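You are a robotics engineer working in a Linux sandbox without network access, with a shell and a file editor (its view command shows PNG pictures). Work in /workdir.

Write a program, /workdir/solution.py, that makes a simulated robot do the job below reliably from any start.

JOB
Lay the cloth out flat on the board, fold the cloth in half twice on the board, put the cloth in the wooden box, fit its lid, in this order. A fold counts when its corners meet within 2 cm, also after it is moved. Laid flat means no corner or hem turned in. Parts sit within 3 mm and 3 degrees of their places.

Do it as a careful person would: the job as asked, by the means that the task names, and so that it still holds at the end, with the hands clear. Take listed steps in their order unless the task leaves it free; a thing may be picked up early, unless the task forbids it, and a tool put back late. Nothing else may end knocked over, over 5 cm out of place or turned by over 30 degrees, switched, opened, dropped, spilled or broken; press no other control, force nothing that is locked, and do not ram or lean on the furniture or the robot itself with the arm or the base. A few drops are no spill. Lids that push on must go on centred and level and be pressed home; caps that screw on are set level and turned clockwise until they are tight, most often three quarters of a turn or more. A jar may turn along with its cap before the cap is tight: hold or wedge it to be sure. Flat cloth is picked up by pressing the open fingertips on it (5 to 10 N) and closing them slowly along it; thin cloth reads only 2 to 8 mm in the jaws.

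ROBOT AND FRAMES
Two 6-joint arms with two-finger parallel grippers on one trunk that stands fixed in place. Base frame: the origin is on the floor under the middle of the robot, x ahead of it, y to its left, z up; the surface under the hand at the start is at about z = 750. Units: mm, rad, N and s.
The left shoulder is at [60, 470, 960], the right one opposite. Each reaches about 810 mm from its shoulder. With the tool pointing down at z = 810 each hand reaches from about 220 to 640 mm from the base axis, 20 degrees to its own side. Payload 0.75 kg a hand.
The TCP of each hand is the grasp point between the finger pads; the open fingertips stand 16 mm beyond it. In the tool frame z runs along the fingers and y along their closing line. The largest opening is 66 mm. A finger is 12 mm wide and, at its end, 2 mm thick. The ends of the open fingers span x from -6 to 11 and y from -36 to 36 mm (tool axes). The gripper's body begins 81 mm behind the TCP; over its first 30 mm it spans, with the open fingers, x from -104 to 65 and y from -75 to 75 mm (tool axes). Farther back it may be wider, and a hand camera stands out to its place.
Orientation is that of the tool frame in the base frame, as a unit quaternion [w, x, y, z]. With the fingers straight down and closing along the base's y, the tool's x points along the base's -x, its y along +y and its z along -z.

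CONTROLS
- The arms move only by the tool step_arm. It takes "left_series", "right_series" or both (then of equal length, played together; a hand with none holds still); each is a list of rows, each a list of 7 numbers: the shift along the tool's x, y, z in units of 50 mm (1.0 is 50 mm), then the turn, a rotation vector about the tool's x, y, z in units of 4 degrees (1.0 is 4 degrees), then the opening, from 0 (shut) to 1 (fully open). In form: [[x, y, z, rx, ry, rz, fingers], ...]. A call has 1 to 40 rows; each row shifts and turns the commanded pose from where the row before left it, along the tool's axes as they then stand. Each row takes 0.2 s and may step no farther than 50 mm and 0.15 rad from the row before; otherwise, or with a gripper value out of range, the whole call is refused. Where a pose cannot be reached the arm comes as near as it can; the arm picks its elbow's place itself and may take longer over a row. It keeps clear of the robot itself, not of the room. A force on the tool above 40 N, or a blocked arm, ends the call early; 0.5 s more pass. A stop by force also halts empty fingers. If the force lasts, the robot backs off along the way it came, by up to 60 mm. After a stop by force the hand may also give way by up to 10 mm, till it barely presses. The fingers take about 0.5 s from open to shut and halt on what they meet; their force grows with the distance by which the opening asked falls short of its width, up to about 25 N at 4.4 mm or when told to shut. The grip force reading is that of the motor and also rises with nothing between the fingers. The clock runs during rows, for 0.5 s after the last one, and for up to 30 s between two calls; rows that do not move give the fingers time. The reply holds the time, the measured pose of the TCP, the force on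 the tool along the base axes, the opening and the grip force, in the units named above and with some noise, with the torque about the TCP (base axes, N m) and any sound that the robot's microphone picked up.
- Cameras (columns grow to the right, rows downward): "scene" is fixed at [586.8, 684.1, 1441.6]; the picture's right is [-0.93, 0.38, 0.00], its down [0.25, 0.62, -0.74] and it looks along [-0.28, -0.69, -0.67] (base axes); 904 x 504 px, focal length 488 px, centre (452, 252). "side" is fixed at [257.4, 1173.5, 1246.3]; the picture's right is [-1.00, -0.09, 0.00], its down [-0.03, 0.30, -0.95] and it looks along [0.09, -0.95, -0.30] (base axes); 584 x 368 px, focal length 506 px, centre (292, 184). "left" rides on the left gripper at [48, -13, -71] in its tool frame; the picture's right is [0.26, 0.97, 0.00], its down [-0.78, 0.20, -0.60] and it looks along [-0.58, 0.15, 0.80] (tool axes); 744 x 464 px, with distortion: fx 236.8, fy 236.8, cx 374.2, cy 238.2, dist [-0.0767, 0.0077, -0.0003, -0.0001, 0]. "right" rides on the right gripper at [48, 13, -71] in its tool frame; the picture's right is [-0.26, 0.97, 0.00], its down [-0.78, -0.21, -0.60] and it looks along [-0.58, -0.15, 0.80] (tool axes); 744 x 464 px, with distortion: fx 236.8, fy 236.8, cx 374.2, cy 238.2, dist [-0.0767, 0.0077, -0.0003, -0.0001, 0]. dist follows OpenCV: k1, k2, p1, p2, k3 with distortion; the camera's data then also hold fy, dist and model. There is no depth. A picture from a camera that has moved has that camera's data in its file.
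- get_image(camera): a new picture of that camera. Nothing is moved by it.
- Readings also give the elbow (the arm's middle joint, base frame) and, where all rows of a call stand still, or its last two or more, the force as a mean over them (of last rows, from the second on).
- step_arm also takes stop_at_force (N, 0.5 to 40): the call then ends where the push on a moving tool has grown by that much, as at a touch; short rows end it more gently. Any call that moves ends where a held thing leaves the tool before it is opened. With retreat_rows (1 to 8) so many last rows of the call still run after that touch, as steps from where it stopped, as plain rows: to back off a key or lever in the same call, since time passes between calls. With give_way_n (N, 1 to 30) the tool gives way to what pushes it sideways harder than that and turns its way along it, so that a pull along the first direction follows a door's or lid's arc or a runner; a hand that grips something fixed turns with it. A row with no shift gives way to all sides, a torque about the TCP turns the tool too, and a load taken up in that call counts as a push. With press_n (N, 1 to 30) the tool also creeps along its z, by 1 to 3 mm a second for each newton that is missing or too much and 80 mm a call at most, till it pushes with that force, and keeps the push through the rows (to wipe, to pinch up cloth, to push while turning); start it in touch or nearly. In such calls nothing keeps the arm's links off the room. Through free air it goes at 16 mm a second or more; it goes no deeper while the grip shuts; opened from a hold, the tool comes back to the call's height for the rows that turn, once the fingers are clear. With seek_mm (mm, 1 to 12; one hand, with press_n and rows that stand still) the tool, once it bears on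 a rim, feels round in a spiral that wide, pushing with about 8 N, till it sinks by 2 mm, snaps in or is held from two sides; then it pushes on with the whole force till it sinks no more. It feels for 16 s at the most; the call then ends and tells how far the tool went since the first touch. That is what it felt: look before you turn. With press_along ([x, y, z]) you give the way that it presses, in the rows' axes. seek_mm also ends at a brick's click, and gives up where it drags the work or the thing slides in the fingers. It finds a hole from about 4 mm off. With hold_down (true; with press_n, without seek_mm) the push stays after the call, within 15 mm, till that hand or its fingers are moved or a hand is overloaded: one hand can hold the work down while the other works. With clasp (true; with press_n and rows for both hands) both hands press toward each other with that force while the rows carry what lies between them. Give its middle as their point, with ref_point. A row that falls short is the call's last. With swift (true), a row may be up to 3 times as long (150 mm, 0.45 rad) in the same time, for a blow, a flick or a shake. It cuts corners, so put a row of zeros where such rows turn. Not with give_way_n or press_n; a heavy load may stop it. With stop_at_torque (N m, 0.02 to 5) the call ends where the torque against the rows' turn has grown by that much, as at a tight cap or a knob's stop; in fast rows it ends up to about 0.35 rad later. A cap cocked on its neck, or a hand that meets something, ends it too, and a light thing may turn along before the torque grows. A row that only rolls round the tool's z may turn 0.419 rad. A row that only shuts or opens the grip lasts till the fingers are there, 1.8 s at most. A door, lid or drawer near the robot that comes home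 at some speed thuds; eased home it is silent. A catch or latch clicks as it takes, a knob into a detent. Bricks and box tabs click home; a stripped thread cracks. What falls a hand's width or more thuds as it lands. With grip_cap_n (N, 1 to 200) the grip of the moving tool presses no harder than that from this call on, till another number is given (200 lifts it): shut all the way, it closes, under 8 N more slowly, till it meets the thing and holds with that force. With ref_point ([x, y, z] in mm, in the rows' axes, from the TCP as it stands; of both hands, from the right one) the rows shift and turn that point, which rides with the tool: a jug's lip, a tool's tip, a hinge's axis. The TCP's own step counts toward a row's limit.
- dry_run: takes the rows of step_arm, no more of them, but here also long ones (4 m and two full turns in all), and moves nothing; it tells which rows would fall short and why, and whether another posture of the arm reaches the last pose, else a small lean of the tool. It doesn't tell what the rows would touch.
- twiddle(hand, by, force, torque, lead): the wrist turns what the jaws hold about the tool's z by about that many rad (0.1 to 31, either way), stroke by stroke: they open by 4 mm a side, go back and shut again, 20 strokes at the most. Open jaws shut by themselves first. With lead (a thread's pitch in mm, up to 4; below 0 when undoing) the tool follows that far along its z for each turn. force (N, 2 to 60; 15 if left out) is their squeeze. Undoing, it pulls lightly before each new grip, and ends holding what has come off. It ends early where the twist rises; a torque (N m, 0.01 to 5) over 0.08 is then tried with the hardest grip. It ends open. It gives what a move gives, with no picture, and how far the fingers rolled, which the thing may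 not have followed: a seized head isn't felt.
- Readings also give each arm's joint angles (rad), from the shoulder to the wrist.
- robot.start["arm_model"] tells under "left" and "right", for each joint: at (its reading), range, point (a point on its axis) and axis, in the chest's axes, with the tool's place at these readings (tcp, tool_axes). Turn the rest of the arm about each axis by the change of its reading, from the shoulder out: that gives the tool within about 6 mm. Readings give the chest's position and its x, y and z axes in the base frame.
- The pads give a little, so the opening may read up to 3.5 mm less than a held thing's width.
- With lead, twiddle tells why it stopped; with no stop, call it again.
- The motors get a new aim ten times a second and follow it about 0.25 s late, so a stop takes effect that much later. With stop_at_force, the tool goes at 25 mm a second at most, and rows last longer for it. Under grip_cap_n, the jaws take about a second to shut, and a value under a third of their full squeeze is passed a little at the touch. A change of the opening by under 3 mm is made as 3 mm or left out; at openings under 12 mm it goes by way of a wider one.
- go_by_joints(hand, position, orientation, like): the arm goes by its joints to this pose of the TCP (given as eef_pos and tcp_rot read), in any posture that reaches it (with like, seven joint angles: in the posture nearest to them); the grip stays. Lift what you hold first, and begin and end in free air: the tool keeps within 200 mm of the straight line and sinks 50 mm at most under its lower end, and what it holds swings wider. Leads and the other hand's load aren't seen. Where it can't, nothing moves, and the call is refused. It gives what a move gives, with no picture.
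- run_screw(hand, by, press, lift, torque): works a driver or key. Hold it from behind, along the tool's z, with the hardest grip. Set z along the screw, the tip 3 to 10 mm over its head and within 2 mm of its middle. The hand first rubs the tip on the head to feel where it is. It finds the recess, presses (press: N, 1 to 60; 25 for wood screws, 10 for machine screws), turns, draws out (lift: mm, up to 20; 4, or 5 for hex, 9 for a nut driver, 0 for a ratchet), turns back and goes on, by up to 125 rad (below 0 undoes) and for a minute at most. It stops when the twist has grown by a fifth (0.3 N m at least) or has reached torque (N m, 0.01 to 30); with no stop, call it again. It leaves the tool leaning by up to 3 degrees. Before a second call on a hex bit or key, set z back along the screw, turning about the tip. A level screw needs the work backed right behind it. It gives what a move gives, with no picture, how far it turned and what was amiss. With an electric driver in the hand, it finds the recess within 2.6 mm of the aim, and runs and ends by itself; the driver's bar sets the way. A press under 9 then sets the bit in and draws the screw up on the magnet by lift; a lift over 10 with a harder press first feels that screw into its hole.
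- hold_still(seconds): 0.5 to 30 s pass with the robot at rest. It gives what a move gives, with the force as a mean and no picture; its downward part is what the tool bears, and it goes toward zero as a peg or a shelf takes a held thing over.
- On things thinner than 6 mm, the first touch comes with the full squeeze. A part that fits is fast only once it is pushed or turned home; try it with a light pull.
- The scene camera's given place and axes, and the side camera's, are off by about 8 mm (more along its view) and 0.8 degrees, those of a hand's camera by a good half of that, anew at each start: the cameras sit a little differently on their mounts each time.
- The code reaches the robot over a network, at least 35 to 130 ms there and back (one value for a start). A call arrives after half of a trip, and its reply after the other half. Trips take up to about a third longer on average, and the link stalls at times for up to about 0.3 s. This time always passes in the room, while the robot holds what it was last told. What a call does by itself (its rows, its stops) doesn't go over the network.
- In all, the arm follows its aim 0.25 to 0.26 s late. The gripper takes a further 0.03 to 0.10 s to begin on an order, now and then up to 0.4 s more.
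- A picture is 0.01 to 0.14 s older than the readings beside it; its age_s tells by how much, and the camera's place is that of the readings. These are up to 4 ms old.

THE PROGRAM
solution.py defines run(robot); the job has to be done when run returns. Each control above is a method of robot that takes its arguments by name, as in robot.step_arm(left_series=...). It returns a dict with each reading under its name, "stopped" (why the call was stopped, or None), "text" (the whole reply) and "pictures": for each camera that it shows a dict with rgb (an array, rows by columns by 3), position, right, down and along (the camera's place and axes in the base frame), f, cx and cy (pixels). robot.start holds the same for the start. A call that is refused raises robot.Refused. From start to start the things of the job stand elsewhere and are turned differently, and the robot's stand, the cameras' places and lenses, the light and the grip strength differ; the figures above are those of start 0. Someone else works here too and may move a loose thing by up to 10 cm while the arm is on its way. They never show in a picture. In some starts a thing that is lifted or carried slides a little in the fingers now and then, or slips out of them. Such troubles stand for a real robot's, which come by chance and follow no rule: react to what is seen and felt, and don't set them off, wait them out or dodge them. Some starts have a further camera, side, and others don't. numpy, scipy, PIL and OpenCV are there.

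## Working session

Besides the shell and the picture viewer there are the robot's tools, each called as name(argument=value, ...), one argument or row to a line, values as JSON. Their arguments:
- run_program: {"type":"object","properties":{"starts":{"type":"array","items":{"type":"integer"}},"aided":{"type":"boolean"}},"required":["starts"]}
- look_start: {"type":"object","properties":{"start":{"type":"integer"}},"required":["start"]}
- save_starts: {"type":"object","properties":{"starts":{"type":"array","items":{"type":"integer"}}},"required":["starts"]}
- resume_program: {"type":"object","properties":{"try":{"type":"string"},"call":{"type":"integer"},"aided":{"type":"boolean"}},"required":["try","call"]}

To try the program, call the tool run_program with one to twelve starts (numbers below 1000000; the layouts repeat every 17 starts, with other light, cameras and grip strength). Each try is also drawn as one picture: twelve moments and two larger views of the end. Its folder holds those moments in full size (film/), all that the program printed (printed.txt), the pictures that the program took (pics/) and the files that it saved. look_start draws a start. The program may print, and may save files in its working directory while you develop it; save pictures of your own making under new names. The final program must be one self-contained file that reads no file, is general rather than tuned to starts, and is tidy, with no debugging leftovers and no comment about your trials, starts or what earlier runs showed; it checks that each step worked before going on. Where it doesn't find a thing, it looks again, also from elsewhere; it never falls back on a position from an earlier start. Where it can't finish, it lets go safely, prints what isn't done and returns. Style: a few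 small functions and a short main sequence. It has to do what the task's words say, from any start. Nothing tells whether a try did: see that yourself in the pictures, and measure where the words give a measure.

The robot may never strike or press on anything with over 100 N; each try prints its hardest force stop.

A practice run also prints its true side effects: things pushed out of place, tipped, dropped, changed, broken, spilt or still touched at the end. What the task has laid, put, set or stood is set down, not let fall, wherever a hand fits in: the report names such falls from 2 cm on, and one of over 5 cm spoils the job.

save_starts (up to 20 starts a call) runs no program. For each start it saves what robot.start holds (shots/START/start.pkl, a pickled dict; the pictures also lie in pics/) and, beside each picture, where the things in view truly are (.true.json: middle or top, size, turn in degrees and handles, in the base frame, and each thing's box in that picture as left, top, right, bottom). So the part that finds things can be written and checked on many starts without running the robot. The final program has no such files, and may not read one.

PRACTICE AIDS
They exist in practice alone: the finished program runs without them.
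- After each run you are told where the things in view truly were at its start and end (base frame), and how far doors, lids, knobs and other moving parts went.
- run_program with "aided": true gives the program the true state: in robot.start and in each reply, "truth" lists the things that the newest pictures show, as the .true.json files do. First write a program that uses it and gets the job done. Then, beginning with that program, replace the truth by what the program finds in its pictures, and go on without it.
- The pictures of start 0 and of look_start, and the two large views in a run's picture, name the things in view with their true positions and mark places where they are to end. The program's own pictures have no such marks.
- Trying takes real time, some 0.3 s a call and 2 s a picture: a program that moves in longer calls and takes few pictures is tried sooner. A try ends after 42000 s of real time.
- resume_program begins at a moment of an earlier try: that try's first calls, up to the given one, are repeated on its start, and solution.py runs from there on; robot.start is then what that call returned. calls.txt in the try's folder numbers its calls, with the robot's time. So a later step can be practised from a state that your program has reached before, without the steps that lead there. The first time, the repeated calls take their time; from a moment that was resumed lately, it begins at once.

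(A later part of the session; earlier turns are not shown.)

```bash
cd /workdir && cat src/e_sight.py
```

```text
# ---------------------------------------------------------------- seeing the cloth

class Cloth:
    """The cloth as seen from above: a level grid with its footprint."""

    PITCH = 2.0

    def __init__(self, views, around, board, half=300):
        self.points = ground(np.r_[around[:2], board.centre[2] + 2], 0, half, self.PITCH)
        shown = np.array([view.shows(self.points) for view in views])
        colours = np.array([view.colours(view.pixels(self.points)) for view in views])
        pale = np.array([self.pale(view, seen, board) for view, seen in zip(views, colours)])
        allowed = (self.points[..., 0] > 150) | (abs(self.points[..., 1]) > 680)
        allowed &= (abs((self.points - board.centre) @ turn(UP * board.yaw)) < (280, 590, 9)).all(-1)
        parts = ndimage.label(ndimage.binary_opening(
            (pale | ~shown).all(0) & shown.any(0) & allowed, np.ones((3, 3))))[0]
        largest = parts == np.bincount(parts.ravel(), minlength=2)[1:].argmax() + 1
        self.mask = ndimage.binary_fill_holes(ndimage.binary_closing(largest, np.ones((3, 3))))
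        self.whole = ndimage.binary_erosion(shown.any(0), iterations=3)[self.mask].all()
        self.cells = self.points[self.mask]
        self.share = len(self.cells) * (self.PITCH / CLOTH) ** 2
        self.raised = pale.any(0) & ~pale.all(0) & shown.all(0)

    @staticmethod
    def pale(view, colours, board):
        """Which colours are neither blue like the table nor as dark or as yellow as the board."""
        brown = view.colours(view.pixels(ground(*board, BOARD / 2 - 6, 6)))
        brown = brown[(warmth(brown) > .33) & (brown[..., 0] > np.maximum(1.17 * brown[..., 1], 70))]
        _, board_green, board_blue = np.median(brown, 0) if len(brown) > 200 else (130, 100, 75)
        green, blue = colours[..., 1], colours[..., 2]
        warm = warmth(colours) > -.12
        bright = blue > np.maximum(1.25 * board_blue, .58 * ndimage.maximum_filter(blue * warm, 7))
        return ndimage.binary_closing(warm & bright & (green / blue < .96 * board_green / board_blue))

    def at(self, layer, points):
        cells = (np.asarray(points) - self.points[0, 0])[..., :2] / self.PITCH
        return ndimage.map_coordinates(layer.astype(float), np.moveaxis(cells, -1, 0), order=1)

    def corner(self, first, second):
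        """Where the edges meet that face these two ways."""
        inner = self.cells[(self.cells @ (first + second)).argmax()] - 32 * (first + second)
        steps, band = np.arange(.5, 60)[:, None, None], np.arange(-20, 21, 4)[:, None]
        return inner + sum(way * np.median(self.at(self.mask, inner + steps * way + band * other).sum(0))
                           for way, other in permutations((first, second)))

    def frame(self, near):
        """The rectangle around the cloth: its middle, its yaw nearest to near, and its two sizes."""
        middle, sizes, angle = cv2.minAreaRect(self.cells[:, :2].astype(np.float32))
        quarters = round((near - angle * DEG) / QUARTER)
        return np.r_[middle, self.cells[0, 2]], angle * DEG + quarters * QUARTER, np.roll(sizes, quarters)

    def outer_corners(self, near):
        """The corners of the cloth as a rectangle: far left, near left, near right and far right."""
        way, across, _ = turn(UP * self.frame(near)[1]).T
        return np.array([self.corner(way * out, across * side) for out, side in ((1, 1), (-1, 1), (-1, -1), (1, -1))])

    def tips(self):
        """The tips of the outline, likeliest first. The cloth's own corners are sharp, low and far out."""
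        def around(layer, radius):
            disc = length(ground(np.zeros(3), 0, radius, self.PITCH)) < radius
            return cv2.filter2D(layer.astype(float), -1, disc / disc.sum())

        blunt = np.where(self.mask, around(self.mask, 30), 1)
        odds = 6.7 - 26 * blunt - 6 * around(self.raised, 36) + length(self.points - self.cells.mean(0)) / 65
        peaks = (odds == ndimage.maximum_filter(odds, 25)) & (blunt < .45)
        return sorted((Corner(place, bearing(self.cells[length(self.cells - place) < 45].mean(0) - place), chance)
                       for place, chance in zip(self.points[peaks], expit(odds[peaks]))), key=lambda tip: -tip.chance)


def lookout(arm, centre):
    """A pose from which this hand's camera sees the surroundings of centre, clear of the fingers."""
    for back, off in product(range(190, 600, 50), (90, 75, 60, 45)):
        yaw, lean = -arm.side * off * DEG, np.arctan2(back + 160, 440) - 22 * DEG
        tip, rot = centre - heading(yaw) * back + UP * 370, pointing(yaw, lean) @ turn(UP * arm.side * 10 * DEG)
        if arm.reaches(tip, rot):
            return Step(tip, rot, 1.0)
    raise Trouble(f"the {arm.name} hand cannot look at {np.round(centre)}")


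def survey(rig, centre):
    """Lift the hands and take a picture of centre with each of them."""
    if any(arm.holding for arm in rig.arms):
        let_go(rig)
    rig.move({arm: [rig.rise(arm), lookout(arm, centre), Step()] for arm in rig.arms})
    return [rig.look(arm) for arm in rig.arms]


def find_cloth(rig, expected):
    """Look for the cloth where it is expected, then all along the table."""
    for centre in (expected, *(place_on(rig.board, 0, left) for left in (0, 360, -250))):
        for _ in range(2):
            cloth = Cloth(survey(rig, centre), centre, rig.board)
            if cloth.share < .07:
                break
            if cloth.whole:
                return cloth
            centre = cloth.cells.mean(0)
        else:
            return cloth
    raise Trouble("the cloth is not in view")
```

```bash
cd /workdir && cat src/f_cloth.py
```

```text
# ---------------------------------------------------------------- spreading the cloth

def work_place(rig, ahead=28, aside=28):
    """A place at most so far from the middle of the board, drawn toward where both hands reach best."""
    toward = (np.array([410.0, 0, 0]) - rig.board.centre) @ turn(UP * rig.board.yaw)
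    return place_on(rig.board, np.clip(toward[0], -ahead, ahead), np.clip(toward[1], -aside, aside))


def apart(holds):
    """Whether two hands at these poses keep off each other."""
    (first, first_rot, _), (second, second_rot, _) = holds.values()
    way = heading(bearing(second - first))
    body = np.vstack([Arm.BODY, [(side * 45, 0, -HAND) for side in (1, -1)]])
    return (body @ first_rot.T @ way).max() - (body @ second_rot.T @ way).min() + 20 < length(second - first)


def pinch(rig, holds, force):
    """Press the open fingertips down and close them slowly on the cloth."""
    if not all(holds.values()):
        raise Trouble("the cloth is out of reach")
    rig.park([arm for arm in rig.arms if arm not in holds])
    rig.move({arm: [arm.step_to(hold.tip + UP * 110, *hold[1:])] for arm, hold in holds.items()})
    for tilt in (0, 1.5 * DEG, -1.5 * DEG):
        rig.move({arm: [Step(hold.tip + UP * up, hold.rot @ turn(X * tilt)) for up in (50, 20, 7)]
                  for arm, hold in holds.items()}, 130)
        rig.press(holds, force, [1.0] * 8)
        rig.feel_board(holds)
        widest = max(hold.opening for hold in holds.values())
        stopped = rig.press(holds, force, [*np.arange(widest - .06, .17, -.06), 0.0, 0.0], grip_cap_n=22)
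        for squeeze in (23, 24):
            if stopped or min(arm.squeeze for arm in holds) < 12:
                stopped = rig.press(holds, min(force, 8), [0.0] * 3, grip_cap_n=squeeze)
        holds = {arm: Step(*hold[:2], min(hold.opening + .12, 1)) for arm, hold in holds.items() if not arm.holding}
        if not holds:
            return
        rig.move({arm: [arm.step_to(arm.goal.tip + UP * 30, hold.rot), Step(opening=hold.opening)]
                  for arm, hold in holds.items()})
    raise Trouble("the fingers did not catch the cloth")


def let_go(rig):
    """Lower cloth that hangs in the hands to the board, and open them."""
    loaded = {arm: arm.goal for arm in rig.arms if arm.holding and arm.goal.tip[2] > rig.board.centre[2] + 40}
    if loaded:
        rig.park([arm for arm in rig.arms if arm not in loaded])
        shift = work_place(rig) - np.mean([step.tip for step in loaded.values()], 0)
        rig.carry(*(shifted(loaded, shift + UP * up) for up in (200, 20)))
    rig.grip(rig.arms, 1.0)


def fetch(rig, place):
    """Bring the cloth from a place on the right back to the board."""
    holds = {rig.right: rig.right.level_step(place, bearing(place - rig.right.shoulder), .7, 40)}
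    pinch(rig, holds, 8)
    rig.carry(shifted(holds, UP * 350))
    let_go(rig)
    return work_place(rig)


def lay_down(rig, ends, way, drop):
    """Trail the hanging cloth onto the board along way, till the hands are at ends."""
    path = [shifted(ends, (UP * up - way * back) * drop) for back, up in (
        (1.2, 1.1), (1.18, 1.0), (.97, .88), (.54, .54), (.28, .18), (.17, .04), (0, 0))]
    rig.carry(path[0])
    rig.carry(*path[1:], speed=160)


def corner_hold(arm, corner, bite=BITE, facing=None, opening=1.0):
    """A pose with the fingers astride a corner, or as nearly so as the arm reaches; or None."""
    tip = corner.place + heading(corner.inward) * bite
    outward = bearing(tip - arm.shoulder)
    facing = outward + wrap((corner.inward if facing is None else facing) - outward, np.pi)
    return arm.level_step(tip, facing, opening, 20) or arm.level_step(tip, facing, min(opening, .8), 90)


def pair_holds(pair):
    left, right = pair.values()
    hem = bearing(left.place - right.place)
    kind = {'a': (35, hem, .58), 'd': (35, hem, .58), 'b': (35, hem + QUARTER, .58), 'c': (20, hem + QUARTER, .7), 'A': ()}[P['v']]
    return {arm: corner_hold(arm, tip, *kind) for arm, tip in pair.items()}


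def turned_hold(arm, hold, tip, angle):
    """A level pose at tip, turned from hold by this angle as far as the wrist allows."""
    yaw = bearing(hold.rot[:, 1]) - QUARTER
    outward = bearing(tip - arm.shoulder)
    yaw = outward + np.clip(wrap(yaw - outward) + wrap(angle), -2.2, 2.2)
    return arm.level_step(tip, yaw, None, 30) or Step(tip, pointing(yaw))


def shake_out(rig, cloth):
    """Hang the cloth from the left hand and lay it down lengthwise. Gives where it then lies."""
    hold = next(filter(None, (corner_hold(rig.left, tip) for tip in cloth.tips())), None)
    if not hold:
        return fetch(rig, cloth.cells[length(cloth.cells - work_place(rig)).argsort()[len(cloth.cells) // 10]])
    end = Step(np.array([370.0, -90.0, rig.board.centre[2] + 10]), pointing(-60 * DEG))
    pinch(rig, {rig.left: hold}, 7)
    rig.carry({rig.left: Step(hold.tip + UP * 330, hold.rot)})
    lay_down(rig, {rig.left: end}, -Y, 410)
    rig.grip([rig.left], 1.0)
    return end.tip + Y * 190


def best_pair(rig, cloth, used):
    """The tips that are likeliest to be the ends of one hem, one for each hand and not both just used."""
    def rating(pair):
        span = length(pair[0].place - pair[1].place)
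        again = all(length(used - tip.place).min() < 65 for tip in pair)
        handy = np.interp(span, (140, 250, 330, 350), (0, 1, 1, .3)) * (3 + P['s'] * abs(pair[0].place - pair[1].place)[1] / span)
        return pair[0].chance * pair[1].chance * handy / (1 + 9 * again)

    for pair in sorted(filter(rating, combinations(cloth.tips(), 2)), key=rating, reverse=True)[:8]:
        for left, right in sorted(permutations(pair), key=lambda order: order[1].place[1]):
            if left.place[1] > right.place[1] - 80:
                holds = pair_holds({rig.left: left, rig.right: right})
                if all(holds.values()) and apart(holds):
                    return {rig.left: left, rig.right: right}
    return None


def draw_taut(rig, holds, span):
    """Draw the hands apart over the board till the cloth holds them back. Gives its length between them."""
    for span in np.arange(min(span, 260), 440, 18):
        rig.carry({arm: Step(work_place(rig) + Y * arm.side * span / 2 + UP * 330, hold.rot)
                   for arm, hold in holds.items()})
        reached = length(rig.left.pose()[0] - rig.right.pose()[0])
        if reached < span - 12:
            break
    return reached - 13


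def stretch_out(rig, cloth, pair):
    """Hang the cloth between both hands, draw it taut and lay it on the board. Gives where it then lies."""
    def ends(span):
        return {arm: turned_hold(arm, hold, work_place(rig) + way * (142 if P['v'] in 'Ac' else 133 if P['v'] == 'd' else 118) + across * arm.side * span / 2 + UP * 8,
                                 bearing(-way - across * arm.side) - pair[arm].inward) for arm, hold in holds.items()}

    holds = pair_holds(pair)
    left, right = (hold.tip for hold in holds.values())
    way, across, _ = turn(UP * rig.board.yaw).T
    way = way * np.sign(np.cross(left - right, cloth.cells.mean(0) - right)[2])
    pinch(rig, holds, 7)
    pinched = length(rig.left.goal.tip - rig.right.goal.tip)
    rig.carry(shifted({arm: arm.goal for arm in holds}, UP * 200))
    span = length(rig.left.goal.tip - rig.right.goal.tip)
    if not (P['v'] != 'A' and length(pair[rig.left].place - pair[rig.right].place) > 290):
        span = draw_taut(rig, ends(CLOTH - 25), span - 10)
    else:
        span = pinched - 2
        rig.carry({arm: Step(work_place(rig) + Y * arm.side * span / 2 + UP * 330, hold.rot) for arm, hold in ends(span).items()})
    SAY('span', int(length(left - right)), int(span), [arm.width for arm in holds], P['v'] + 'so'[int(abs(left - right)[1] > abs(left - right)[0])], int(way[0] > 0))
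    lay_down(rig, ends(span), way, np.interp(span, (300, 400), (285, 215)))
    if P['v'] in 'ab':
        rig.press(holds, 3, [0.0] * 4)
        rig.move({arm: [Step(arm.goal.tip + (way * 22 if P['v'] == 'a' else way * 15 + across * arm.side * 20), arm.goal.rot, .58)] for arm in holds}, 30, press_n=3)
    else:
        rig.grip(holds, 1.0)
    return work_place(rig)


def lies_flat(cloth, board):
    """Whether the cloth is a full square with four sharp corners, all on the board."""
    corners = cloth.outer_corners(board.yaw)
    sides = length(corners - np.roll(corners, 1, 0))
    blunt = max(length(cloth.cells - corner).min() for corner in corners)
    SAY('flat?', round(cloth.share, 2), sides.round(), round(blunt, 1), int(off_centre(board, corners).max()), [round(float(c.chance), 2) for c in cloth.tips()[:5]])
    return cloth.share > .93 and sides.min() > CLOTH - 13 and blunt < 7 and off_centre(board, corners).max() < BOARD / 2 - 6


def spread(rig):
    """Shake and stretch the cloth till it lies flat on the board."""
    place, used, shares = place_on(rig.board, 0, 300), np.zeros((1, 3)), []
    for _ in range(15):
        cloth = find_cloth(rig, place)
        lies_flat(cloth, rig.board)
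        P['v'] = 'abcd'[np.random.randint(4)] if cloth.share > .78 else 'A'
        P['s'] = np.random.choice([-1, 1])
        shares.append(cloth.share)
        stuck = len(shares) > 4 and max(shares[-3:]) < min(max(shares[:-3]) + .05, .8)
        pair = not stuck and np.ptp(cloth.cells, axis=0).max() > 240 and best_pair(rig, cloth, used)
        place, shares = cloth.cells.mean(0), shares if pair else []
        with recovering(rig):
            place = stretch_out(rig, cloth, pair) if pair else shake_out(rig, cloth)
        used = np.array([arm.goal.tip for arm in rig.arms])
    raise Trouble("the cloth does not come to lie flat")


@contextmanager
def recovering(rig):
    """Report trouble, let go safely and carry on."""
    try:
        yield
    except (Trouble, rig.robot.Refused) as trouble:
        SAY('TROUBLE', [arm.width for arm in rig.arms])
        print(trouble)
        with suppress(Trouble, rig.robot.Refused):
            let_go(rig)
```

```bash
cd /workdir && cat src/g_fold.py src/h_box.py src/i_main.py
```

```text
# ---------------------------------------------------------------- folding

def take_edge(rig, cloth, out, bite, insets, lean, opening, force):
    """Pinch both ends of the far (out 1) or the near (out -1) edge, a finger of each hand beside the cloth."""
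    way, across, _ = turn(UP * cloth.frame(rig.board.yaw)[1]).T
    holds = {}
    for arm, inset in zip(rig.arms, insets):
        side = across * arm.side
        tip = cloth.corner(way * out, side) - way * out * bite - side * inset
        holds[arm] = arm.level_step(tip, bearing(-side), opening, least=lean)
    if not all(holds.values()):
        raise Trouble("the edge of the cloth is out of reach")
    pinch(rig, holds, force)
    rig.robot.both('pinched')
    return holds, way, across


def lower_corners(rig, holds, way, insets):
    """The hands' poses at the near corners of the cloth's lower half, as their cameras see them."""
    ends = {}
    for (arm, hold), inset in zip(holds.items(), insets):
        side = np.cross(UP, way) * arm.side
        part = Cloth([rig.look(arm)], arm.goal.tip - way * 130, rig.board, 100)
        if part.share < .015:
            raise Trouble("the lower half of the cloth is not in view")
        ends[arm] = Step(part.corner(-way, side) - side * inset, hold.rot)
    rig.robot.say('lower', [end.tip for end in ends.values()])
    return ends


def take_corners(rig, cloth, out, force, bite=BITE):
    """Pinch the two far (out 1) or the two near (out -1) corners."""
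    way, across, _ = turn(UP * cloth.frame(rig.board.yaw)[1]).T
    holds = {arm: corner_hold(arm, Corner(cloth.corner(way * out, across * arm.side),
                                          bearing(-way * out - across * arm.side)), bite) for arm in rig.arms}
    pinch(rig, holds, force)
    rig.robot.both('pinched')
    return holds, way, across


def near_corners(rig, way):
    """The near corners of the cloth's lower half, as the cameras of the hands above it see them."""
    parts = {arm: Cloth([rig.look(arm)], arm.goal.tip - way * 130, rig.board, 100) for arm in rig.arms}
    if min(part.share for part in parts.values()) < .015:
        raise Trouble("the lower half of the cloth is not in view")
    return {arm: part.corner(-way, np.cross(UP, way) * arm.side) for arm, part in parts.items()}


def first_fold(rig, cloth):
    """Hang the cloth by its near corners, lay its lower half down and bring the corners back over that."""
    holds, way, across = take_corners(rig, cloth, -1, 7)
    span = length(rig.left.goal.tip - rig.right.goal.tip)
    middle = {arm: Step(work_place(rig) + across * arm.side * span / 2, pointing(bearing(-across * arm.side), 9 * DEG))
              for arm in holds}
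    rig.carry(shifted(holds, UP * 120), shifted(middle, UP * 324 - way * 160))
    rig.carry(*(shifted(middle, way * ahead + UP * up) for ahead, up in (
        (-145, 284), (-60, 250), (20, 200), (90, 140), (150, 75), (110, 85), (60, 92), (10, 78))), speed=130)
    lower = near_corners(rig, way)
    SAY('lower', list(lower.values()))
    ends = {arm: Step(lower[arm] - across * arm.side * 14, hold.rot) for arm, hold in holds.items()}
    rig.carry(*(shifted(ends, way * short + UP * up) for short, up in ((40, 40), (18, 20), (14, 10))), speed=60)
    rig.robot.both('laid')
    rig.grip(holds, 1.0)


def slide_strip(rig, cloth, goal):
    """Press on both ends of the folded cloth and slide it to goal, with the fold on the left."""
    middle, yaw, sizes = cloth.frame(rig.board.yaw)
    yaw += QUARTER * (sizes[0] > sizes[1])

    goal = goal + (goal - middle) * min(18 / length(goal - middle), 1)

    def ends(centre, yaw, up):
        return {arm: Step(centre + turn(UP * yaw) @ [0, arm.side * 112, up], pointing(yaw + facing, lean * DEG))
                for arm, facing, lean in zip(rig.arms, (-QUARTER, 0), (5, 20))}

    rig.move({arm: [arm.step_to(*step[:2], 1.0)] for arm, step in ends(middle, yaw, 110).items()})
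    rig.carry(ends(middle, yaw, 16), speed=130)
    rig.press(ends(middle, yaw, 0), 6, [1.0] * 10)
    rig.carry(*(ends(mix(middle, goal, min(share * 2.5, 1)), mix(yaw, rig.board.yaw + QUARTER, share), 2)
                for share in (.2, .4, .6, .8, 1)), speed=60, press_n=6)


def crease(rig, cloth):
    """Press the first fold flat, so that its two layers keep together."""
    way, across, _ = turn(UP * cloth.frame(rig.board.yaw)[1]).T
    near, far = (cloth.corner(way * out, across) - across * 6 for out in (-1, 1))
    rig.park([rig.right])
    rig.move({rig.left: [rig.left.step_to(mix(near, far, share) + UP * up, pointing(bearing(-across), 15 * DEG), 1.0)
                         for share in (.135, .237, .446, .554, .763, .865) for up in (45, 15, -9, -9, 45)]}, 150)


def second_fold(rig, cloth):
    """Carry the far end of the strip over to its near end, and smooth the corners down."""
    holds, way, _ = take_edge(rig, cloth, 1, 16, (20, 14), 30, .72, 12)
    rig.carry(*(shifted(holds, UP * up - way * back) for back, up in ((30, 35), (72, 75), (127, 90), (165, 80))),
              speed=120)
    ends = lower_corners(rig, holds, way, (23, 14))
    rig.carry(shifted(ends, way * 94 + UP * 65), shifted(ends, way * 52 + UP * 28), speed=120)
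    rig.robot.both('laid')
    rig.grip(holds, 1.0)
    rig.carry(shifted(ends, way * 52 + UP * 70))
    rig.robot.both('open')
    rig.grip(holds, .1)
    rig.carry(*(shifted(ends, way * short + UP * up) for short, up in (
        (75, 70), (75, 13), (30, 11), (-12, 8), (-12, 35), (10, 35), (10, 14))), speed=60)
    rig.robot.both('stroked')
    rig.press(holds, 6, [.1] * 8)


# ---------------------------------------------------------------- box and lid

def spot_wood(view, board):
    """The rough places of the box and of the lid, which is the one with a dark knob."""
    def free(points):
        return np.all([off_centre(square, points) > size / 2 for square, size in zip(squares, (BOARD, BOX))], 0)

    def knob(square):
        red = view.colours(view.pixels(ground(square.centre + UP * 20, 0, 40, 2)))[..., 0]
        return ndimage.black_tophat(ndimage.uniform_filter(red, 5), 25)[10:-10, 10:-10].max() / np.median(red)

    squares = [board]
    for _ in range(2):
        squares.append(find_square(view, place_on(board, 40, -380, LID_HEIGHT - BOARD_HEIGHT), 380, BOX, free)[1])
    box, lid = sorted(squares[1:], key=knob)
    return Square(box.centre + UP * (BOX_HEIGHT - LID_HEIGHT), box.yaw), lid


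def fit_slab(views, rough, height, spread, least):
    """The top of the box or the lid, fitted to at least so many points of its outline in these views."""
    def square(x):
        return Square(rough.centre + x[:3] * (spread, spread, 2), wrap(rough.yaw, QUARTER) + x[3] * 5 * DEG)

    x, agreeing = fit_outlines(lambda x: [(view, *slab_outline(square(x), BOX, height, view.place)) for view in views],
                               4, (45, 25, 10, 4))
    SAY('fit', x.round(1), agreeing, square(x).centre, round(square(x).yaw / DEG, 1))
    if agreeing < least:
        raise Trouble("the box or its lid is not where it was seen")
    return square(x)


def measure(rig, rough, height):
    """Look down at the box or the lid with the hand turned three ways. Gives its top."""
    arm, views = rig.right, []
    for yaw in (60, 0, -60):
        rig.move({arm: [rig.rise(arm), arm.step_to(rough.centre, pointing(yaw * DEG), 1.0, 230), Step()]})
        views.append(rig.look(arm))
    return fit_slab(views, rough, height, 25, 70)


def find_box_and_lid(rig):
    """Spot both with the scene camera, or else with the hand's, and measure them from nearby."""
    rig.park(rig.arms)
    for left in (None, -380, -480, -280):
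        if left:
            rig.move({rig.right: [rig.right.step_to(place_on(rig.board, 40, left), pointing(QUARTER), 1.0, 380)]})
        box, lid = spot_wood(rig.look(rig.right) if left else rig.scene(), rig.board)
        try:
            return measure(rig, box, BOX_HEIGHT), measure(rig, lid, LID_PLATE)
        except Trouble as trouble:
            print(trouble)
    raise Trouble("the box and its lid are not in view")


def stow(rig, cloth, box):
    """Hang the folded cloth by its four corners and lay it into the box. Gives the box."""
    arm, yaw = rig.right, cloth.frame(rig.board.yaw)[1] + QUARTER / 2
    holds = {arm: arm.level_step(cloth.outer_corners(rig.board.yaw)[2] + heading(yaw) * 25, yaw, 1.0)}
    pinch(rig, holds, 6)
    rig.robot.both('pinched')
    rig.carry(shifted(holds, heading(yaw) * 20 + UP * 100), shifted(holds, heading(yaw) * 100 + UP * 250), speed=100)

    def above_floor(across, up):
        tip = place_on(box, across, across, up - BOX_DEPTH)
        return {arm: Step(tip, turn(UP * wrap(box.yaw + QUARTER / 2 - yaw)) @ holds[arm].rot)}

    rig.carry(above_floor(70, 255), speed=150)
    box = fit_slab([rig.look(arm), rig.scene()], box, BOX_HEIGHT, 25, 15)
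    rig.carry(*(above_floor(*point) for point in ((40, 190), (-10, 115), (-60, 40), (-62, 16))), speed=80)
    rig.robot.both('in')
    rig.grip(holds, .4)
    rig.carry(above_floor(-62, 80))
    return box


def put_lid_on(rig, box, lid):
    """Take the lid by its knob, see how it sits in the hand, and press it into the box. Gives its rise."""
    arm, outward = rig.right, bearing(lid.centre - rig.right.shoulder)
    hold = arm.level_step(lid.centre, outward + wrap(lid.yaw + QUARTER / 2 - outward, QUARTER), 1.0, 40)
    if not hold:
        raise Trouble("the lid is out of reach")
    rig.move({arm: [arm.step_to(hold.tip + UP * up, hold.rot, 1.0) for up in (130, 60)]})
    if length(fit_slab([rig.look(arm)], lid, LID_PLATE, 25, 8).centre - lid.centre) > 7:
        raise Trouble("the lid has moved")
    rig.carry({arm: Step(hold.tip + UP * 9, hold.rot)}, speed=100)
    rig.press({arm: hold}, 3, [1.0] * 6 + [.8, .6, .5, .42, .34, 0.0, 0.0], grip_cap_n=200)
    rig.robot.both('gripped')
    if abs(arm.width - KNOB) > 4:
        raise Trouble("the fingers missed the knob")
    gripped = arm.goal.tip
    rig.carry({arm: Step(hold.tip + UP * 90, hold.rot)}, speed=100)
    tip, rot = arm.pose()
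    held = fit_slab([rig.look(arm)], Square(lid.centre + tip - gripped, lid.yaw), LID_PLATE, 3, 0)
    swing = turn(UP * wrap(box.yaw - held.yaw, QUARTER))
    home = {arm: Step(box.centre + UP * LID_PLATE + swing @ (tip - held.centre), swing @ rot)}
    rig.carry(shifted(home, UP * 55), speed=120)
    rig.carry(shifted(home, UP * 14), speed=60)
    rig.press(home, 15, [0.0] * 5, seek_mm=6)
    rig.robot.both(('sought', arm.goal.tip - home[arm].tip, arm.goal.tip[2] - gripped[2]))
    rise = arm.goal.tip[2] - gripped[2]
    rig.grip(home, 1.0)
    return rise


# ---------------------------------------------------------------- the job

def check_fold(rig, place, sizes):
    """Look at the folded cloth and make sure that it has these sizes."""
    cloth = find_cloth(rig, place)
    SAY('check', cloth.frame(rig.board.yaw)[0][:2].round(), cloth.frame(rig.board.yaw)[2].round(), round(cloth.share, 2))
    rig.robot.inspect(cloth)
    if abs(cloth.frame(rig.board.yaw)[2] - sizes).max() > 25:
        raise Trouble("the fold is not true")
    return cloth


def fold_twice(rig, cloth):
    """Fold the flat cloth to a strip, turn that to point away from the robot and fold it again."""
    rig.robot.inspect(cloth)
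    first_fold(rig, cloth)
    cloth = check_fold(rig, work_place(rig), (CLOTH / 2, CLOTH))
    place = work_place(rig, 38, 115) - X * 18
    for _ in range(3):
        slide_strip(rig, cloth, place)
        cloth = check_fold(rig, place, (CLOTH, CLOTH / 2))
        if length(cloth.frame(0)[0] - place) < 15:
            break
    crease(rig, cloth)
    second_fold(rig, check_fold(rig, place, (CLOTH, CLOTH / 2)))
    return check_fold(rig, place - X * 65, (CLOTH / 2, CLOTH / 2))


def pack_cloth(rig):
    for _ in range(1):
        with recovering(rig):
            cloth = fold_twice(rig, spread(rig))
            return stow(rig, cloth, find_box_and_lid(rig)[0])
    raise Trouble("the cloth could not be folded and put away")


def close_box(rig):
    for _ in range(2):
        with recovering(rig):
            box, lid = find_box_and_lid(rig)
            rise = put_lid_on(rig, box, lid)
            return measure(rig, Square(box.centre + UP * LID_PLATE, box.yaw), BOX_HEIGHT + LID_PLATE)
    raise Trouble("the lid is not on")


def main(rig):
    calibrate(rig)
    pack_cloth(rig)
    close_box(rig)
    rig.park(rig.arms)
```

```bash
cd /workdir; cat dev/spy.py; cat mk.py; cat dev/e20.py; cat lg; ./pp 049_start16 | head -70; grep -n -i "force\|stop" runs/049_start16/calls.txt | head
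```

```text
import pickle, time, sys
np.set_printoptions(precision=1, suppress=True, linewidth=220)
class Spy:
    """dev wrapper: logs each call"""
    def __init__(s,robot):
        s.r=robot; s.Refused=robot.Refused; s.start=dict(robot.start); s.T={}; s.n=CALL0; s.t0=time.time(); s.rig=None; s.log=open('log.txt','w'); s.pk=open('views.pkl','wb'); s.t=0; s.marks={}
        s.start['pictures']=dict(s.start.get('pictures',{})); s.note(s.start)
        for h in ('left','right'):
            if h not in s.start['pictures']: s.start['pictures'][h]=s.get_image(camera=h)['pictures'][h]
    def note(s,r):
        for t in r.get('truth',[]): s.T[t['name']]=t
    def where(s):
        f=sys._getframe(2); o=[]
        while f and f.f_code.co_name!='run':
            if f.f_code.co_name not in('move','picture','<listcomp>','<dictcomp>','call','main','pack_cloth','fold_twice','close_box'): o.append(f.f_code.co_name)
            f=f.f_back
        return '/'.join(o[::-1])
    def cloth(s):
        t=s.T.get('cloth'); return f"{np.array(t['own_corners']).astype(int).tolist()} open={t['lies_open']} top={t['top_z']}" if t else ''
    def corners(s): return np.array(s.T['cloth']['own_corners'])
    def state(s):
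        g=s.rig; return dict(err={a.name:a.error.tolist() for a in (g.left,g.right)},mount={a.name:[m.tolist() for m in a.mount] for a in (g.left,g.right)},scene=g.scene_error.tolist(),board=g.board and [g.board.centre.tolist(),float(g.board.yaw)],arms=[a.name for a in g.arms])
    def get_image(s,camera):
        r=s.r.get_image(camera=camera); s.n+=1; s.note(r); w=s.where(); print(s.n,'pic',camera,w,file=s.log,flush=True)
        if s.rig and s.rig.board:
            p=dict(r['pictures'][camera]); p['rgb']=cv2.imencode('.jpg',p['rgb'],[1,97,cv2.IMWRITE_JPEG_SAMPLING_FACTOR,cv2.IMWRITE_JPEG_SAMPLING_FACTOR_444])[1]
            pickle.dump(dict(n=s.n,cam=camera,where=w,pic=p,q={a.name:a.joints for a in (s.rig.left,s.rig.right)},w={a.name:a.width for a in (s.rig.left,s.rig.right)},T=dict(s.T),state=s.state()),s.pk); s.pk.flush()
        return r
    def __getattr__(s,name):
        def call(**k):
            r=getattr(s.r,name)(**k); s.n+=1; s.note(r); s.t=r.get('time_s',s.t); o=f"{s.n} {name if name!='step_arm' else ''} {s.where()} t={s.t} {r.get('stopped') or ''}"
            for a in (s.rig.left,s.rig.right):
                if (a.name+'_series' in k or k.get('hand')==a.name) and name!='dry_run':
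                    a.read(r); o+=f"\n     {a.name[0]} {a.pose()[0]} e={a.pose()[0]-a.goal.tip} F={r[a.name+'_force']} w={a.width} g={a.squeeze}"
            x=[l for l in r.get('text','').split('\n') if l.strip() and not l.startswith(('left_','right_','time_s','chest','truth','stopped','left joints','right joints','stops so'))]
            if x: o+='\n     TEXT '+' | '.join(x)[:300]
            d=s.gap()
            if d<45: o+=f'\n     NEAR {d:.0f}'
            c=s.cloth()
            if c!=s.marks.get('c'): o+='\n     cloth '+c; s.marks['c']=c
            for x in r:
                if 'sound' in x or 'heard' in x: o+=f'\n     {x} {r[x]}'
            print(o,file=s.log,flush=True); return r
        return call
    def gap(s):
        P=[]
        for a in (s.rig.left,s.rig.right):
            t,R=a.pose(); w=t-R[:,2]*HAND; e=a.shoulder+turn(UP*a.joints[0])@turn(Y*a.joints[1])@UPPER_ARM
            P.append(np.vstack([t+Arm.BODY@R.T,np.linspace(t,w,6),np.linspace(w,e,8)]))
        return length(P[0][:,None]-P[1]).min()
    def both(s,tag):
        A=[a for a in s.rig.arms if a.pose()[0][1]<500]
        for a in A: s.rig.look(a)
        s.rig.scene(); s.say(tag,[(a.width,a.pose()[0].round()) for a in A])
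    def inspect(s,cloth):
        rig=s.rig; mid,yaw,size=cloth.frame(rig.board.yaw); C=cloth.outer_corners(rig.board.yaw)
        def over(arm,p,face,H=230):
            rot=pointing(face,-4*DEG); return arm.step_to(p+UP*H-rot@arm.mount[0],rot,1.0)
        def shots(P):
            rig.park([a for a in rig.arms if a not in P]); rig.move({a:[p,Step()] for a,p in P.items()}); [rig.look(a) for a in P]
        with suppress(Trouble):
            if size.min()>250:
                for l,r in ((0,3),(1,2)): shots({rig.left:over(rig.left,C[l],yaw-QUARTER),rig.right:over(rig.right,C[r],yaw+QUARTER)})
            elif size[1]>250: shots({rig.left:over(rig.left,C[1],yaw-QUARTER),rig.right:over(rig.right,C[2],yaw+QUARTER)})
            elif size[0]>250:
                for k in (2,3): shots({rig.right:over(rig.right,C[k],yaw+QUARTER)})
            else:
                shots({rig.right:over(rig.right,C[2],yaw+QUARTER/2)}); shots({rig.right:over(rig.right,mid,yaw+QUARTER,280)})
                shots({rig.right:rig.right.step_to(C[2]-heading(yaw+1.1)*45+UP*25,pointing(yaw+1.1,35*DEG),1.0)})
    def say(s,*a):
        print(f'#{s.n} t={s.t} real={time.time()-s.t0:.0f}',*a,s.cloth(),flush=True); print('##',*a,file=s.log,flush=True)
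def attach(spy,rig):
    spy.rig=rig; globals()["SAY"]=spy.say
    if STATE and spy.start['time_s']>0:
        for a in (rig.left,rig.right):
            a.error=np.array(STATE['err'][a.name]); a.mount=tuple(np.array(m) for m in STATE['mount'][a.name]); a.goal=Step(*a.pose()); a.opening=0.0 if a.squeeze>2 else min(1.,a.width/66)
        rig.scene_error=np.array(STATE['scene']); rig.board=Square(np.array(STATE['board'][0]),STATE['board'][1]); rig.arms=[a for a in rig.arms if a.name in STATE['arms']]
    return rig
#!/usr/bin/env python3
"""mk.py exp.py [try call]: src/*.py + spy + exp -> solution.py (state of the calibration taken from that try)"""
import sys,glob,pickle,py_compile,os
os.chdir('/workdir')
def views(d):
    f=open(f'/workdir/runs/{d}/views.pkl','rb')
    while True:
        try: yield pickle.load(f)
        except EOFError: return
if __name__=='__main__':
    st=next(views(sys.argv[2]))['state'] if len(sys.argv)>2 else None
    open('solution.py','w').write(''.join(open(f).read() for f in sorted(glob.glob('src/*.py')))+f'\nSTATE={st!r}\nCALL0={sys.argv[3] if st else 0}\n'+open('dev/spy.py').read()+''.join(open(f).read() for f in sys.argv[1].split('+')))
    py_compile.compile('solution.py',doraise=True); os.system('date')
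P={}
def run(robot):
    spy=Spy(robot); rig=attach(spy,Rig(spy))
    try: main(rig)
    except Exception: import traceback; spy.say(traceback.format_exc()[-700:])
    print(' '*3000)
#!/bin/bash
# lg dir from to [c]: compact log
awk -v a=$2 -v b=$3 '/^[0-9]/{n=$1} n>=a&&n<=b' runs/$1/log.txt | ( [ -z "$4" ] && grep -v '^ *cloth' || cat ) | sed -e 's/  */ /g' -e 's/lag=\[[^]]*\] //' -e 's/\[ /[/g'
#21 t=29.3 flat? 0.23 [129. 168. 72. 211] 14.0 444 [0.95,0.73,0.55,0.38,0.16] [[270,459,736],[210,374,743],[396,288,736],[329,430,736]] o0.28 ^797.0
#34 t=66.5 flat? 0.36 [ 98. 214. 213. 273] 13.2 184 [0.89,0.81,0.58,0.56,0.4] [[359,-53,746],[309,19,743],[419,132,742],[382,78,749]] o0.34 ^797.0
#46 t=88.8 span 228 256 [1.4,1.6] Ao 1 [[323,-147,910],[413,-55,878],[402,144,1081],[351,-63,895]] o0.16 ^1082.0
#52 t=103.8 flat? 0.29 [268. 26. 269. 136] 19.4 172 [0.99,0.86,0.4,0.29,0.18] [[405,-149,747],[379,-94,742],[524,149,755],[371,-66,743]] o0.31 ^794.0
#70 t=128.9 span 282 399 [2.5,10.3] Ao 0 [[379,-224,1078],[396,2,895],[385,225,1087],[399,15,904]] o0.13 ^1089.0
#76 t=141.1 flat? 0.54 [391. 52. 410. 22] 1.8 214 [0.98,0.98,0.98,0.08,0.07] [[278,-232,747],[438,6,742],[227,207,742],[438,25,742]] o0.52 ^763.0
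#86 t=164.3 span 276 264 [1.6,2.7] Ao 1 [[402,-191,839],[407,-156,1064],[399,146,1067],[395,-139,1053]] o0.19 ^1091.0
#92 t=179.3 flat? 0.51 [374. 30. 386. 38] 1.2 224 [0.97,0.9,0.49,0.31] [[352,-245,741],[585,-121,742],[524,161,744],[571,-110,742]] o0.52 ^765.0
#109 t=209.6 span 399 404 [2.2,10] Ao 0 [[391,-216,1072],[410,9,895],[387,222,1083],[406,8,889]] o0.15 ^1096.0
#115 t=221.5 flat? 0.48 [328. 25. 353. 177] 39.5 196 [0.98,0.97,0.35,0.1] [[280,-219,753],[446,17,743],[240,211,737],[454,12,742]] o0.5 ^772.0
#130 t=245.7 span 342 352 [2.9,2.4] Ao 0 [[354,-232,1032],[391,-26,931],[373,205,1063],[396,-2,891]] o0.12 ^1094.0
#132 t=253.7 TROUBLE [2.8,2.4] [[358,-225,747],[444,-25,743],[268,185,759],[478,9,744]] o0.31 ^803.0
stopped in row 25 (right hand): the force on the tool passed its limit at 52 N (the readings are from after the stop); the commanded pose is now the measured one
#137 t=262.0 TROUBLE [2.8,1.8] [[370,-203,779],[414,18,747],[363,214,861],[369,63,742]] o0.22 ^869.0
stopped in row 13 (right hand): the force on the tool passed its limit at 48 N (the readings are from after the stop); the commanded pose is now the measured one
#139 t=265.4 Traceback (most recent call last):
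 File "solution.py",line 1149,in run
 try: main(rig)
 ~~~~^^^^^
 File "solution.py",line 1062,in main
 pack_cloth(rig)
 ~~~~~~~~~~^^^^^
 File "solution.py",line 1048,in pack_cloth
 raise Trouble("the cloth could not be folded and put away")
<run_path>.Trouble: the cloth could not be folded and put away
 [[358,-278,891],[383,-94,778],[345,168,877],[359,-78,742]] o0.14 ^936.0
```

```bash
cd /workdir && cat dev/old_gfold2.py | sed -n 25,60p; cat dev/off.py; for f in tmp/v1.py tmp/v2.py tmp/v3.py tmp/v4.py tmp/v5.py; do echo "## $f"; cat $f; done; nproc; free -g
```

```text
            raise Trouble("the lower half of the cloth is not in view")
        ends[arm] = Step(part.corner(-way, side) - side * inset, hold.rot)
    rig.robot.say('lower', [end.tip for end in ends.values()])
    return ends


def first_fold(rig, cloth):
    """Hang the cloth by its near edge, lay its lower half down and bring the edge back over that."""
    holds, way, across = take_edge(rig, cloth, -1, 14, (14, 14), 9, .66, 8)
    span = length(rig.left.goal.tip - rig.right.goal.tip)
    middle = {arm: Step(work_place(rig) + across * arm.side * span / 2, hold.rot) for arm, hold in holds.items()}
    rig.carry(shifted(holds, UP * 120), shifted(middle, UP * 324 - way * 160))
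    rig.carry(*(shifted(middle, way * ahead + UP * up) for ahead, up in (
        (-145, 284), (-60, 250), (20, 200), (90, 140), (150, 75), (110, 85), (60, 92), (10, 78))), speed=130)
    ends = lower_corners(rig, holds, way, (14, 14))
    rig.carry(*(shifted(ends, way * short + UP * up) for short, up in ((46, 40), (27, 20), (24, 10))), speed=60)
    rig.robot.both('laid')
    rig.grip(holds, 1.0)
    rig.carry(shifted(ends, way * 24 + UP * 70))


def slide_strip(rig, cloth, goal):
    """Press on both ends of the folded cloth and slide it to goal, with the fold on the left."""
    middle, yaw, sizes = cloth.frame(rig.board.yaw)
    yaw += QUARTER * (sizes[0] > sizes[1])

    goal = goal + (goal - middle) * min(18 / length(goal - middle), 1)

    def ends(centre, yaw, up):
        return {arm: Step(centre + turn(UP * yaw) @ [0, arm.side * 112, up], pointing(yaw + facing, lean * DEG))
                for arm, facing, lean in zip(rig.arms, (-QUARTER, 0), (5, 20))}

    rig.move({arm: [arm.step_to(*step[:2], 1.0)] for arm, step in ends(middle, yaw, 110).items()})
    rig.carry(ends(middle, yaw, 16), speed=130)
    rig.press(ends(middle, yaw, 0), 6, [1.0] * 10)
    rig.carry(*(ends(mix(middle, goal, min(share * 2.5, 1)), mix(yaw, rig.board.yaw + QUARTER, share), 2)
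"""offline helpers: load src + rebuild views"""
import sys,glob,pickle; sys.path.insert(0,'/workdir')
import mk
from mont import mont
exec(''.join(open(f).read() for f in sorted(glob.glob('/workdir/src/*.py'))))
np.set_printoptions(precision=1,suppress=True,linewidth=200)
def arm_of(v,name):
    a=Arm.__new__(Arm); a.name=name; a.side=1 if name=='left' else -1; a.shoulder=np.array([60.,470*a.side,960]); s=v['state']
    a.error=np.array(s['err'][name]); a.mount=tuple(np.array(m) for m in s['mount'][name]); a.joints=v['q'][name]; a.width=v['w'][name]; return a
def pic_of(v):
    p=dict(v['pic']); p['rgb']=cv2.imdecode(p['rgb'],1); return developed(p)
def view_of(v):
    p=pic_of(v)
    if v['cam']=='scene':
        e=np.array(v['state']['scene']); return View(p,p['position']+e[:3],turn(e[3:])@camera_axes(p))
    return arm_of(v,v['cam']).view(p)
def board_of(v): b=v['state']['board']; return Square(np.array(b[0]),b[1])
def corners_of(v):
    T=v['T']; return np.array(T['cloth']['own_corners'])+board_of(v).centre-np.array(T['board']['top'])
def bgr(c): return np.ascontiguousarray(np.clip(c,0,255).astype(np.uint8)[...,::-1])
def tiles(ims,cols,labels=None,k=1,out='/workdir/tmp/a.png'):
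    ims=[cv2.resize(i,None,fx=k,fy=k,interpolation=cv2.INTER_AREA if k<1 else cv2.INTER_LINEAR) for i in ims]
    if labels:
        for i,l in zip(ims,labels): cv2.putText(i,str(l),(3,14),0,.45,(0,255,255),1,cv2.LINE_AA)
    while len(ims)%cols: ims.append(ims[0]*0)
    cv2.imwrite(out,np.vstack([np.hstack(ims[i:i+cols]) for i in range(0,len(ims),cols)]))
def top(v,half=190,pitch=.8,cen=None,mark=True):
    V=view_of(v); c=corners_of(v); B=board_of(v)
    if cen is None: cen=np.array(v['T']['cloth']['centre'])+B.centre-v['T']['board']['top']; cen[2]=B.centre[2]+2
    im=bgr(V.colours(V.pixels(ground(cen,0,half,pitch))))
    for i,p in enumerate(c):
        q=((p-cen)[:2]+half)/pitch
        if mark: cv2.circle(im,(int(q[1]),int(q[0])),2,(255,0,0),-1); cv2.putText(im,str(i),(int(q[1])+3,int(q[0])-3),0,.4,(0,200,0),1)
    return im
def show(C,v,half=220,p=1.2):
    B=board_of(v); cen=C.cells.mean(0); im=top(v,half,p,cen); f=lambda x:tuple(int(k) for k in (((x-cen)[:2]+half)/p)[::-1])
    for x in C.points[C.mask&~ndimage.binary_erosion(C.mask)]: cv2.circle(im,f(x),0,(0,255,0),-1)
    for c in C.tips()[:7]: cv2.line(im,f(c.place),f(c.place+heading(c.inward)*25),(0,0,255),1); cv2.putText(im,f'{c.chance:.2f}'[1:],f(c.place+heading(c.inward)*25),0,.45,(0,0,0),2)
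    return im
def surveys(d):
    V=[v for v in mk.views(d) if v['where'].endswith('survey/look')]
    return list(zip(V[0::2],V[1::2]))
def cloth_of(P): return Cloth([view_of(v) for v in P],np.array(P[0]['T']['cloth']['centre']),board_of(P[0]))
## tmp/v1.py
exec(open('/workdir/dev/off.py').read())
ims=[];L=[]
for s in sys.argv[2:]:
    for P in surveys(f'{sys.argv[1]}_start{s}'):
        C=cloth_of(P); ims.append(show(C,P[0],200,1.25)); L.append(f"{s} #{P[1]['n']} {C.share:.2f} {'' if C.whole else 'part'}")
tiles(ims,7,L,.88)
## tmp/v2.py
"""v2.py dir [from to]: crops of scene pictures round the cloth + top views of the surveys"""
exec(open('/workdir/dev/off.py').read())
ims=[];L=[]; a,b=(int(sys.argv[2]),int(sys.argv[3])) if len(sys.argv)>2 else (0,1e9)
for d in sys.argv[1].split(','):
  for v in mk.views(d):
    if not a<=v['n']<=b or v['cam']=='left': continue
    if v['cam']=='scene':
        V=view_of(v); c=V.pixels(np.array(v['T']['cloth']['centre'])+UP*25); im=cv2.resize(bgr(cv2.getRectSubPix(pic_of(v)['rgb'],(200,200),tuple(c))),(380,380),interpolation=cv2.INTER_CUBIC)
    elif 'survey' not in v['where']: continue
    else: im=cv2.resize(top(v,190,1),(380,380))
    ims.append(im); L.append(f"{d[9:]} #{v['n']}")
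tiles(ims,7,L,.74)
## tmp/v3.py
"""v3.py dir from to: hand pictures cropped round the fingers, scene crops; one row a camera"""
exec(open('/workdir/dev/off.py').read())
V=[v for v in mk.views(sys.argv[1]) if int(sys.argv[2])<=v['n']<=int(sys.argv[3])]; R=[]
for cam in ('left','right','scene'):
    r=[]
    for v in V:
        if v['cam']!=cam: continue
        if cam=='scene': c=view_of(v).pixels(np.array(v['T']['cloth']['centre'])+UP*15); im=cv2.getRectSubPix(pic_of(v)['rgb'],(210,170),tuple(c))
        elif 'survey' in v['where']: im=top(v,185,1)[35:335,:,::-1]
        else: im=pic_of(v)['rgb'][20:380,152:596]
        im=cv2.resize(bgr(im),(370,300),interpolation=cv2.INTER_CUBIC); cv2.putText(im,f"{cam} {v['n']}",(3,14),0,.45,(0,255,255),1); r.append(im)
    if r: R.append(r)
n=max(map(len,R)); tiles([i for r in R for i in r+[r[0]*0]*(n-len(r))],n)
a=cv2.imread('/workdir/tmp/a.png'); k=min(1,2000/a.shape[1]); cv2.imwrite('/workdir/tmp/'+(sys.argv[4] if len(sys.argv)>4 else 'a')+'.png',cv2.resize(a,None,fx=k,fy=k,interpolation=cv2.INTER_AREA))
## tmp/v4.py
"""v4.py dir from to cams: whole pictures"""
exec(open('/workdir/dev/off.py').read())
V=[v for d in sys.argv[1].split(',') for v in mk.views(d) if int(sys.argv[2])<=v['n']<=int(sys.argv[3]) and v['cam'] in sys.argv[4]]
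def im(v):
    if v['cam']!='scene': return pic_of(v)['rgb']
    return cv2.resize(cv2.getRectSubPix(pic_of(v)['rgb'],(298,186),tuple(view_of(v).pixels(place_on(board_of(v),0,-220,20)))),(744,464),interpolation=cv2.INTER_CUBIC)
tiles([bgr(im(v)) for v in V],4,[f"{v['cam']} {v['n']}" for v in V],.66)
## tmp/v5.py
"""v5.py dir:n ...: zoomed crops round the cloth of both survey pictures ending at call n"""
exec(open('/workdir/dev/off.py').read())
ims=[];L=[]
for a in sys.argv[1:]:
    d,ns=a.split(':')
    for P in surveys(d):
        if str(P[1]['n']) in ns.split(','):
            for v in P: ims.append(top(v,170,.7)); L.append(f"{d[9:]} {v['cam']} {v['n']}")
tiles(ims,4,L)
2
               total        used        free      shared  buff/cache   available
Mem:               3           0           3           0           0           3
Swap:              0           0           0
```

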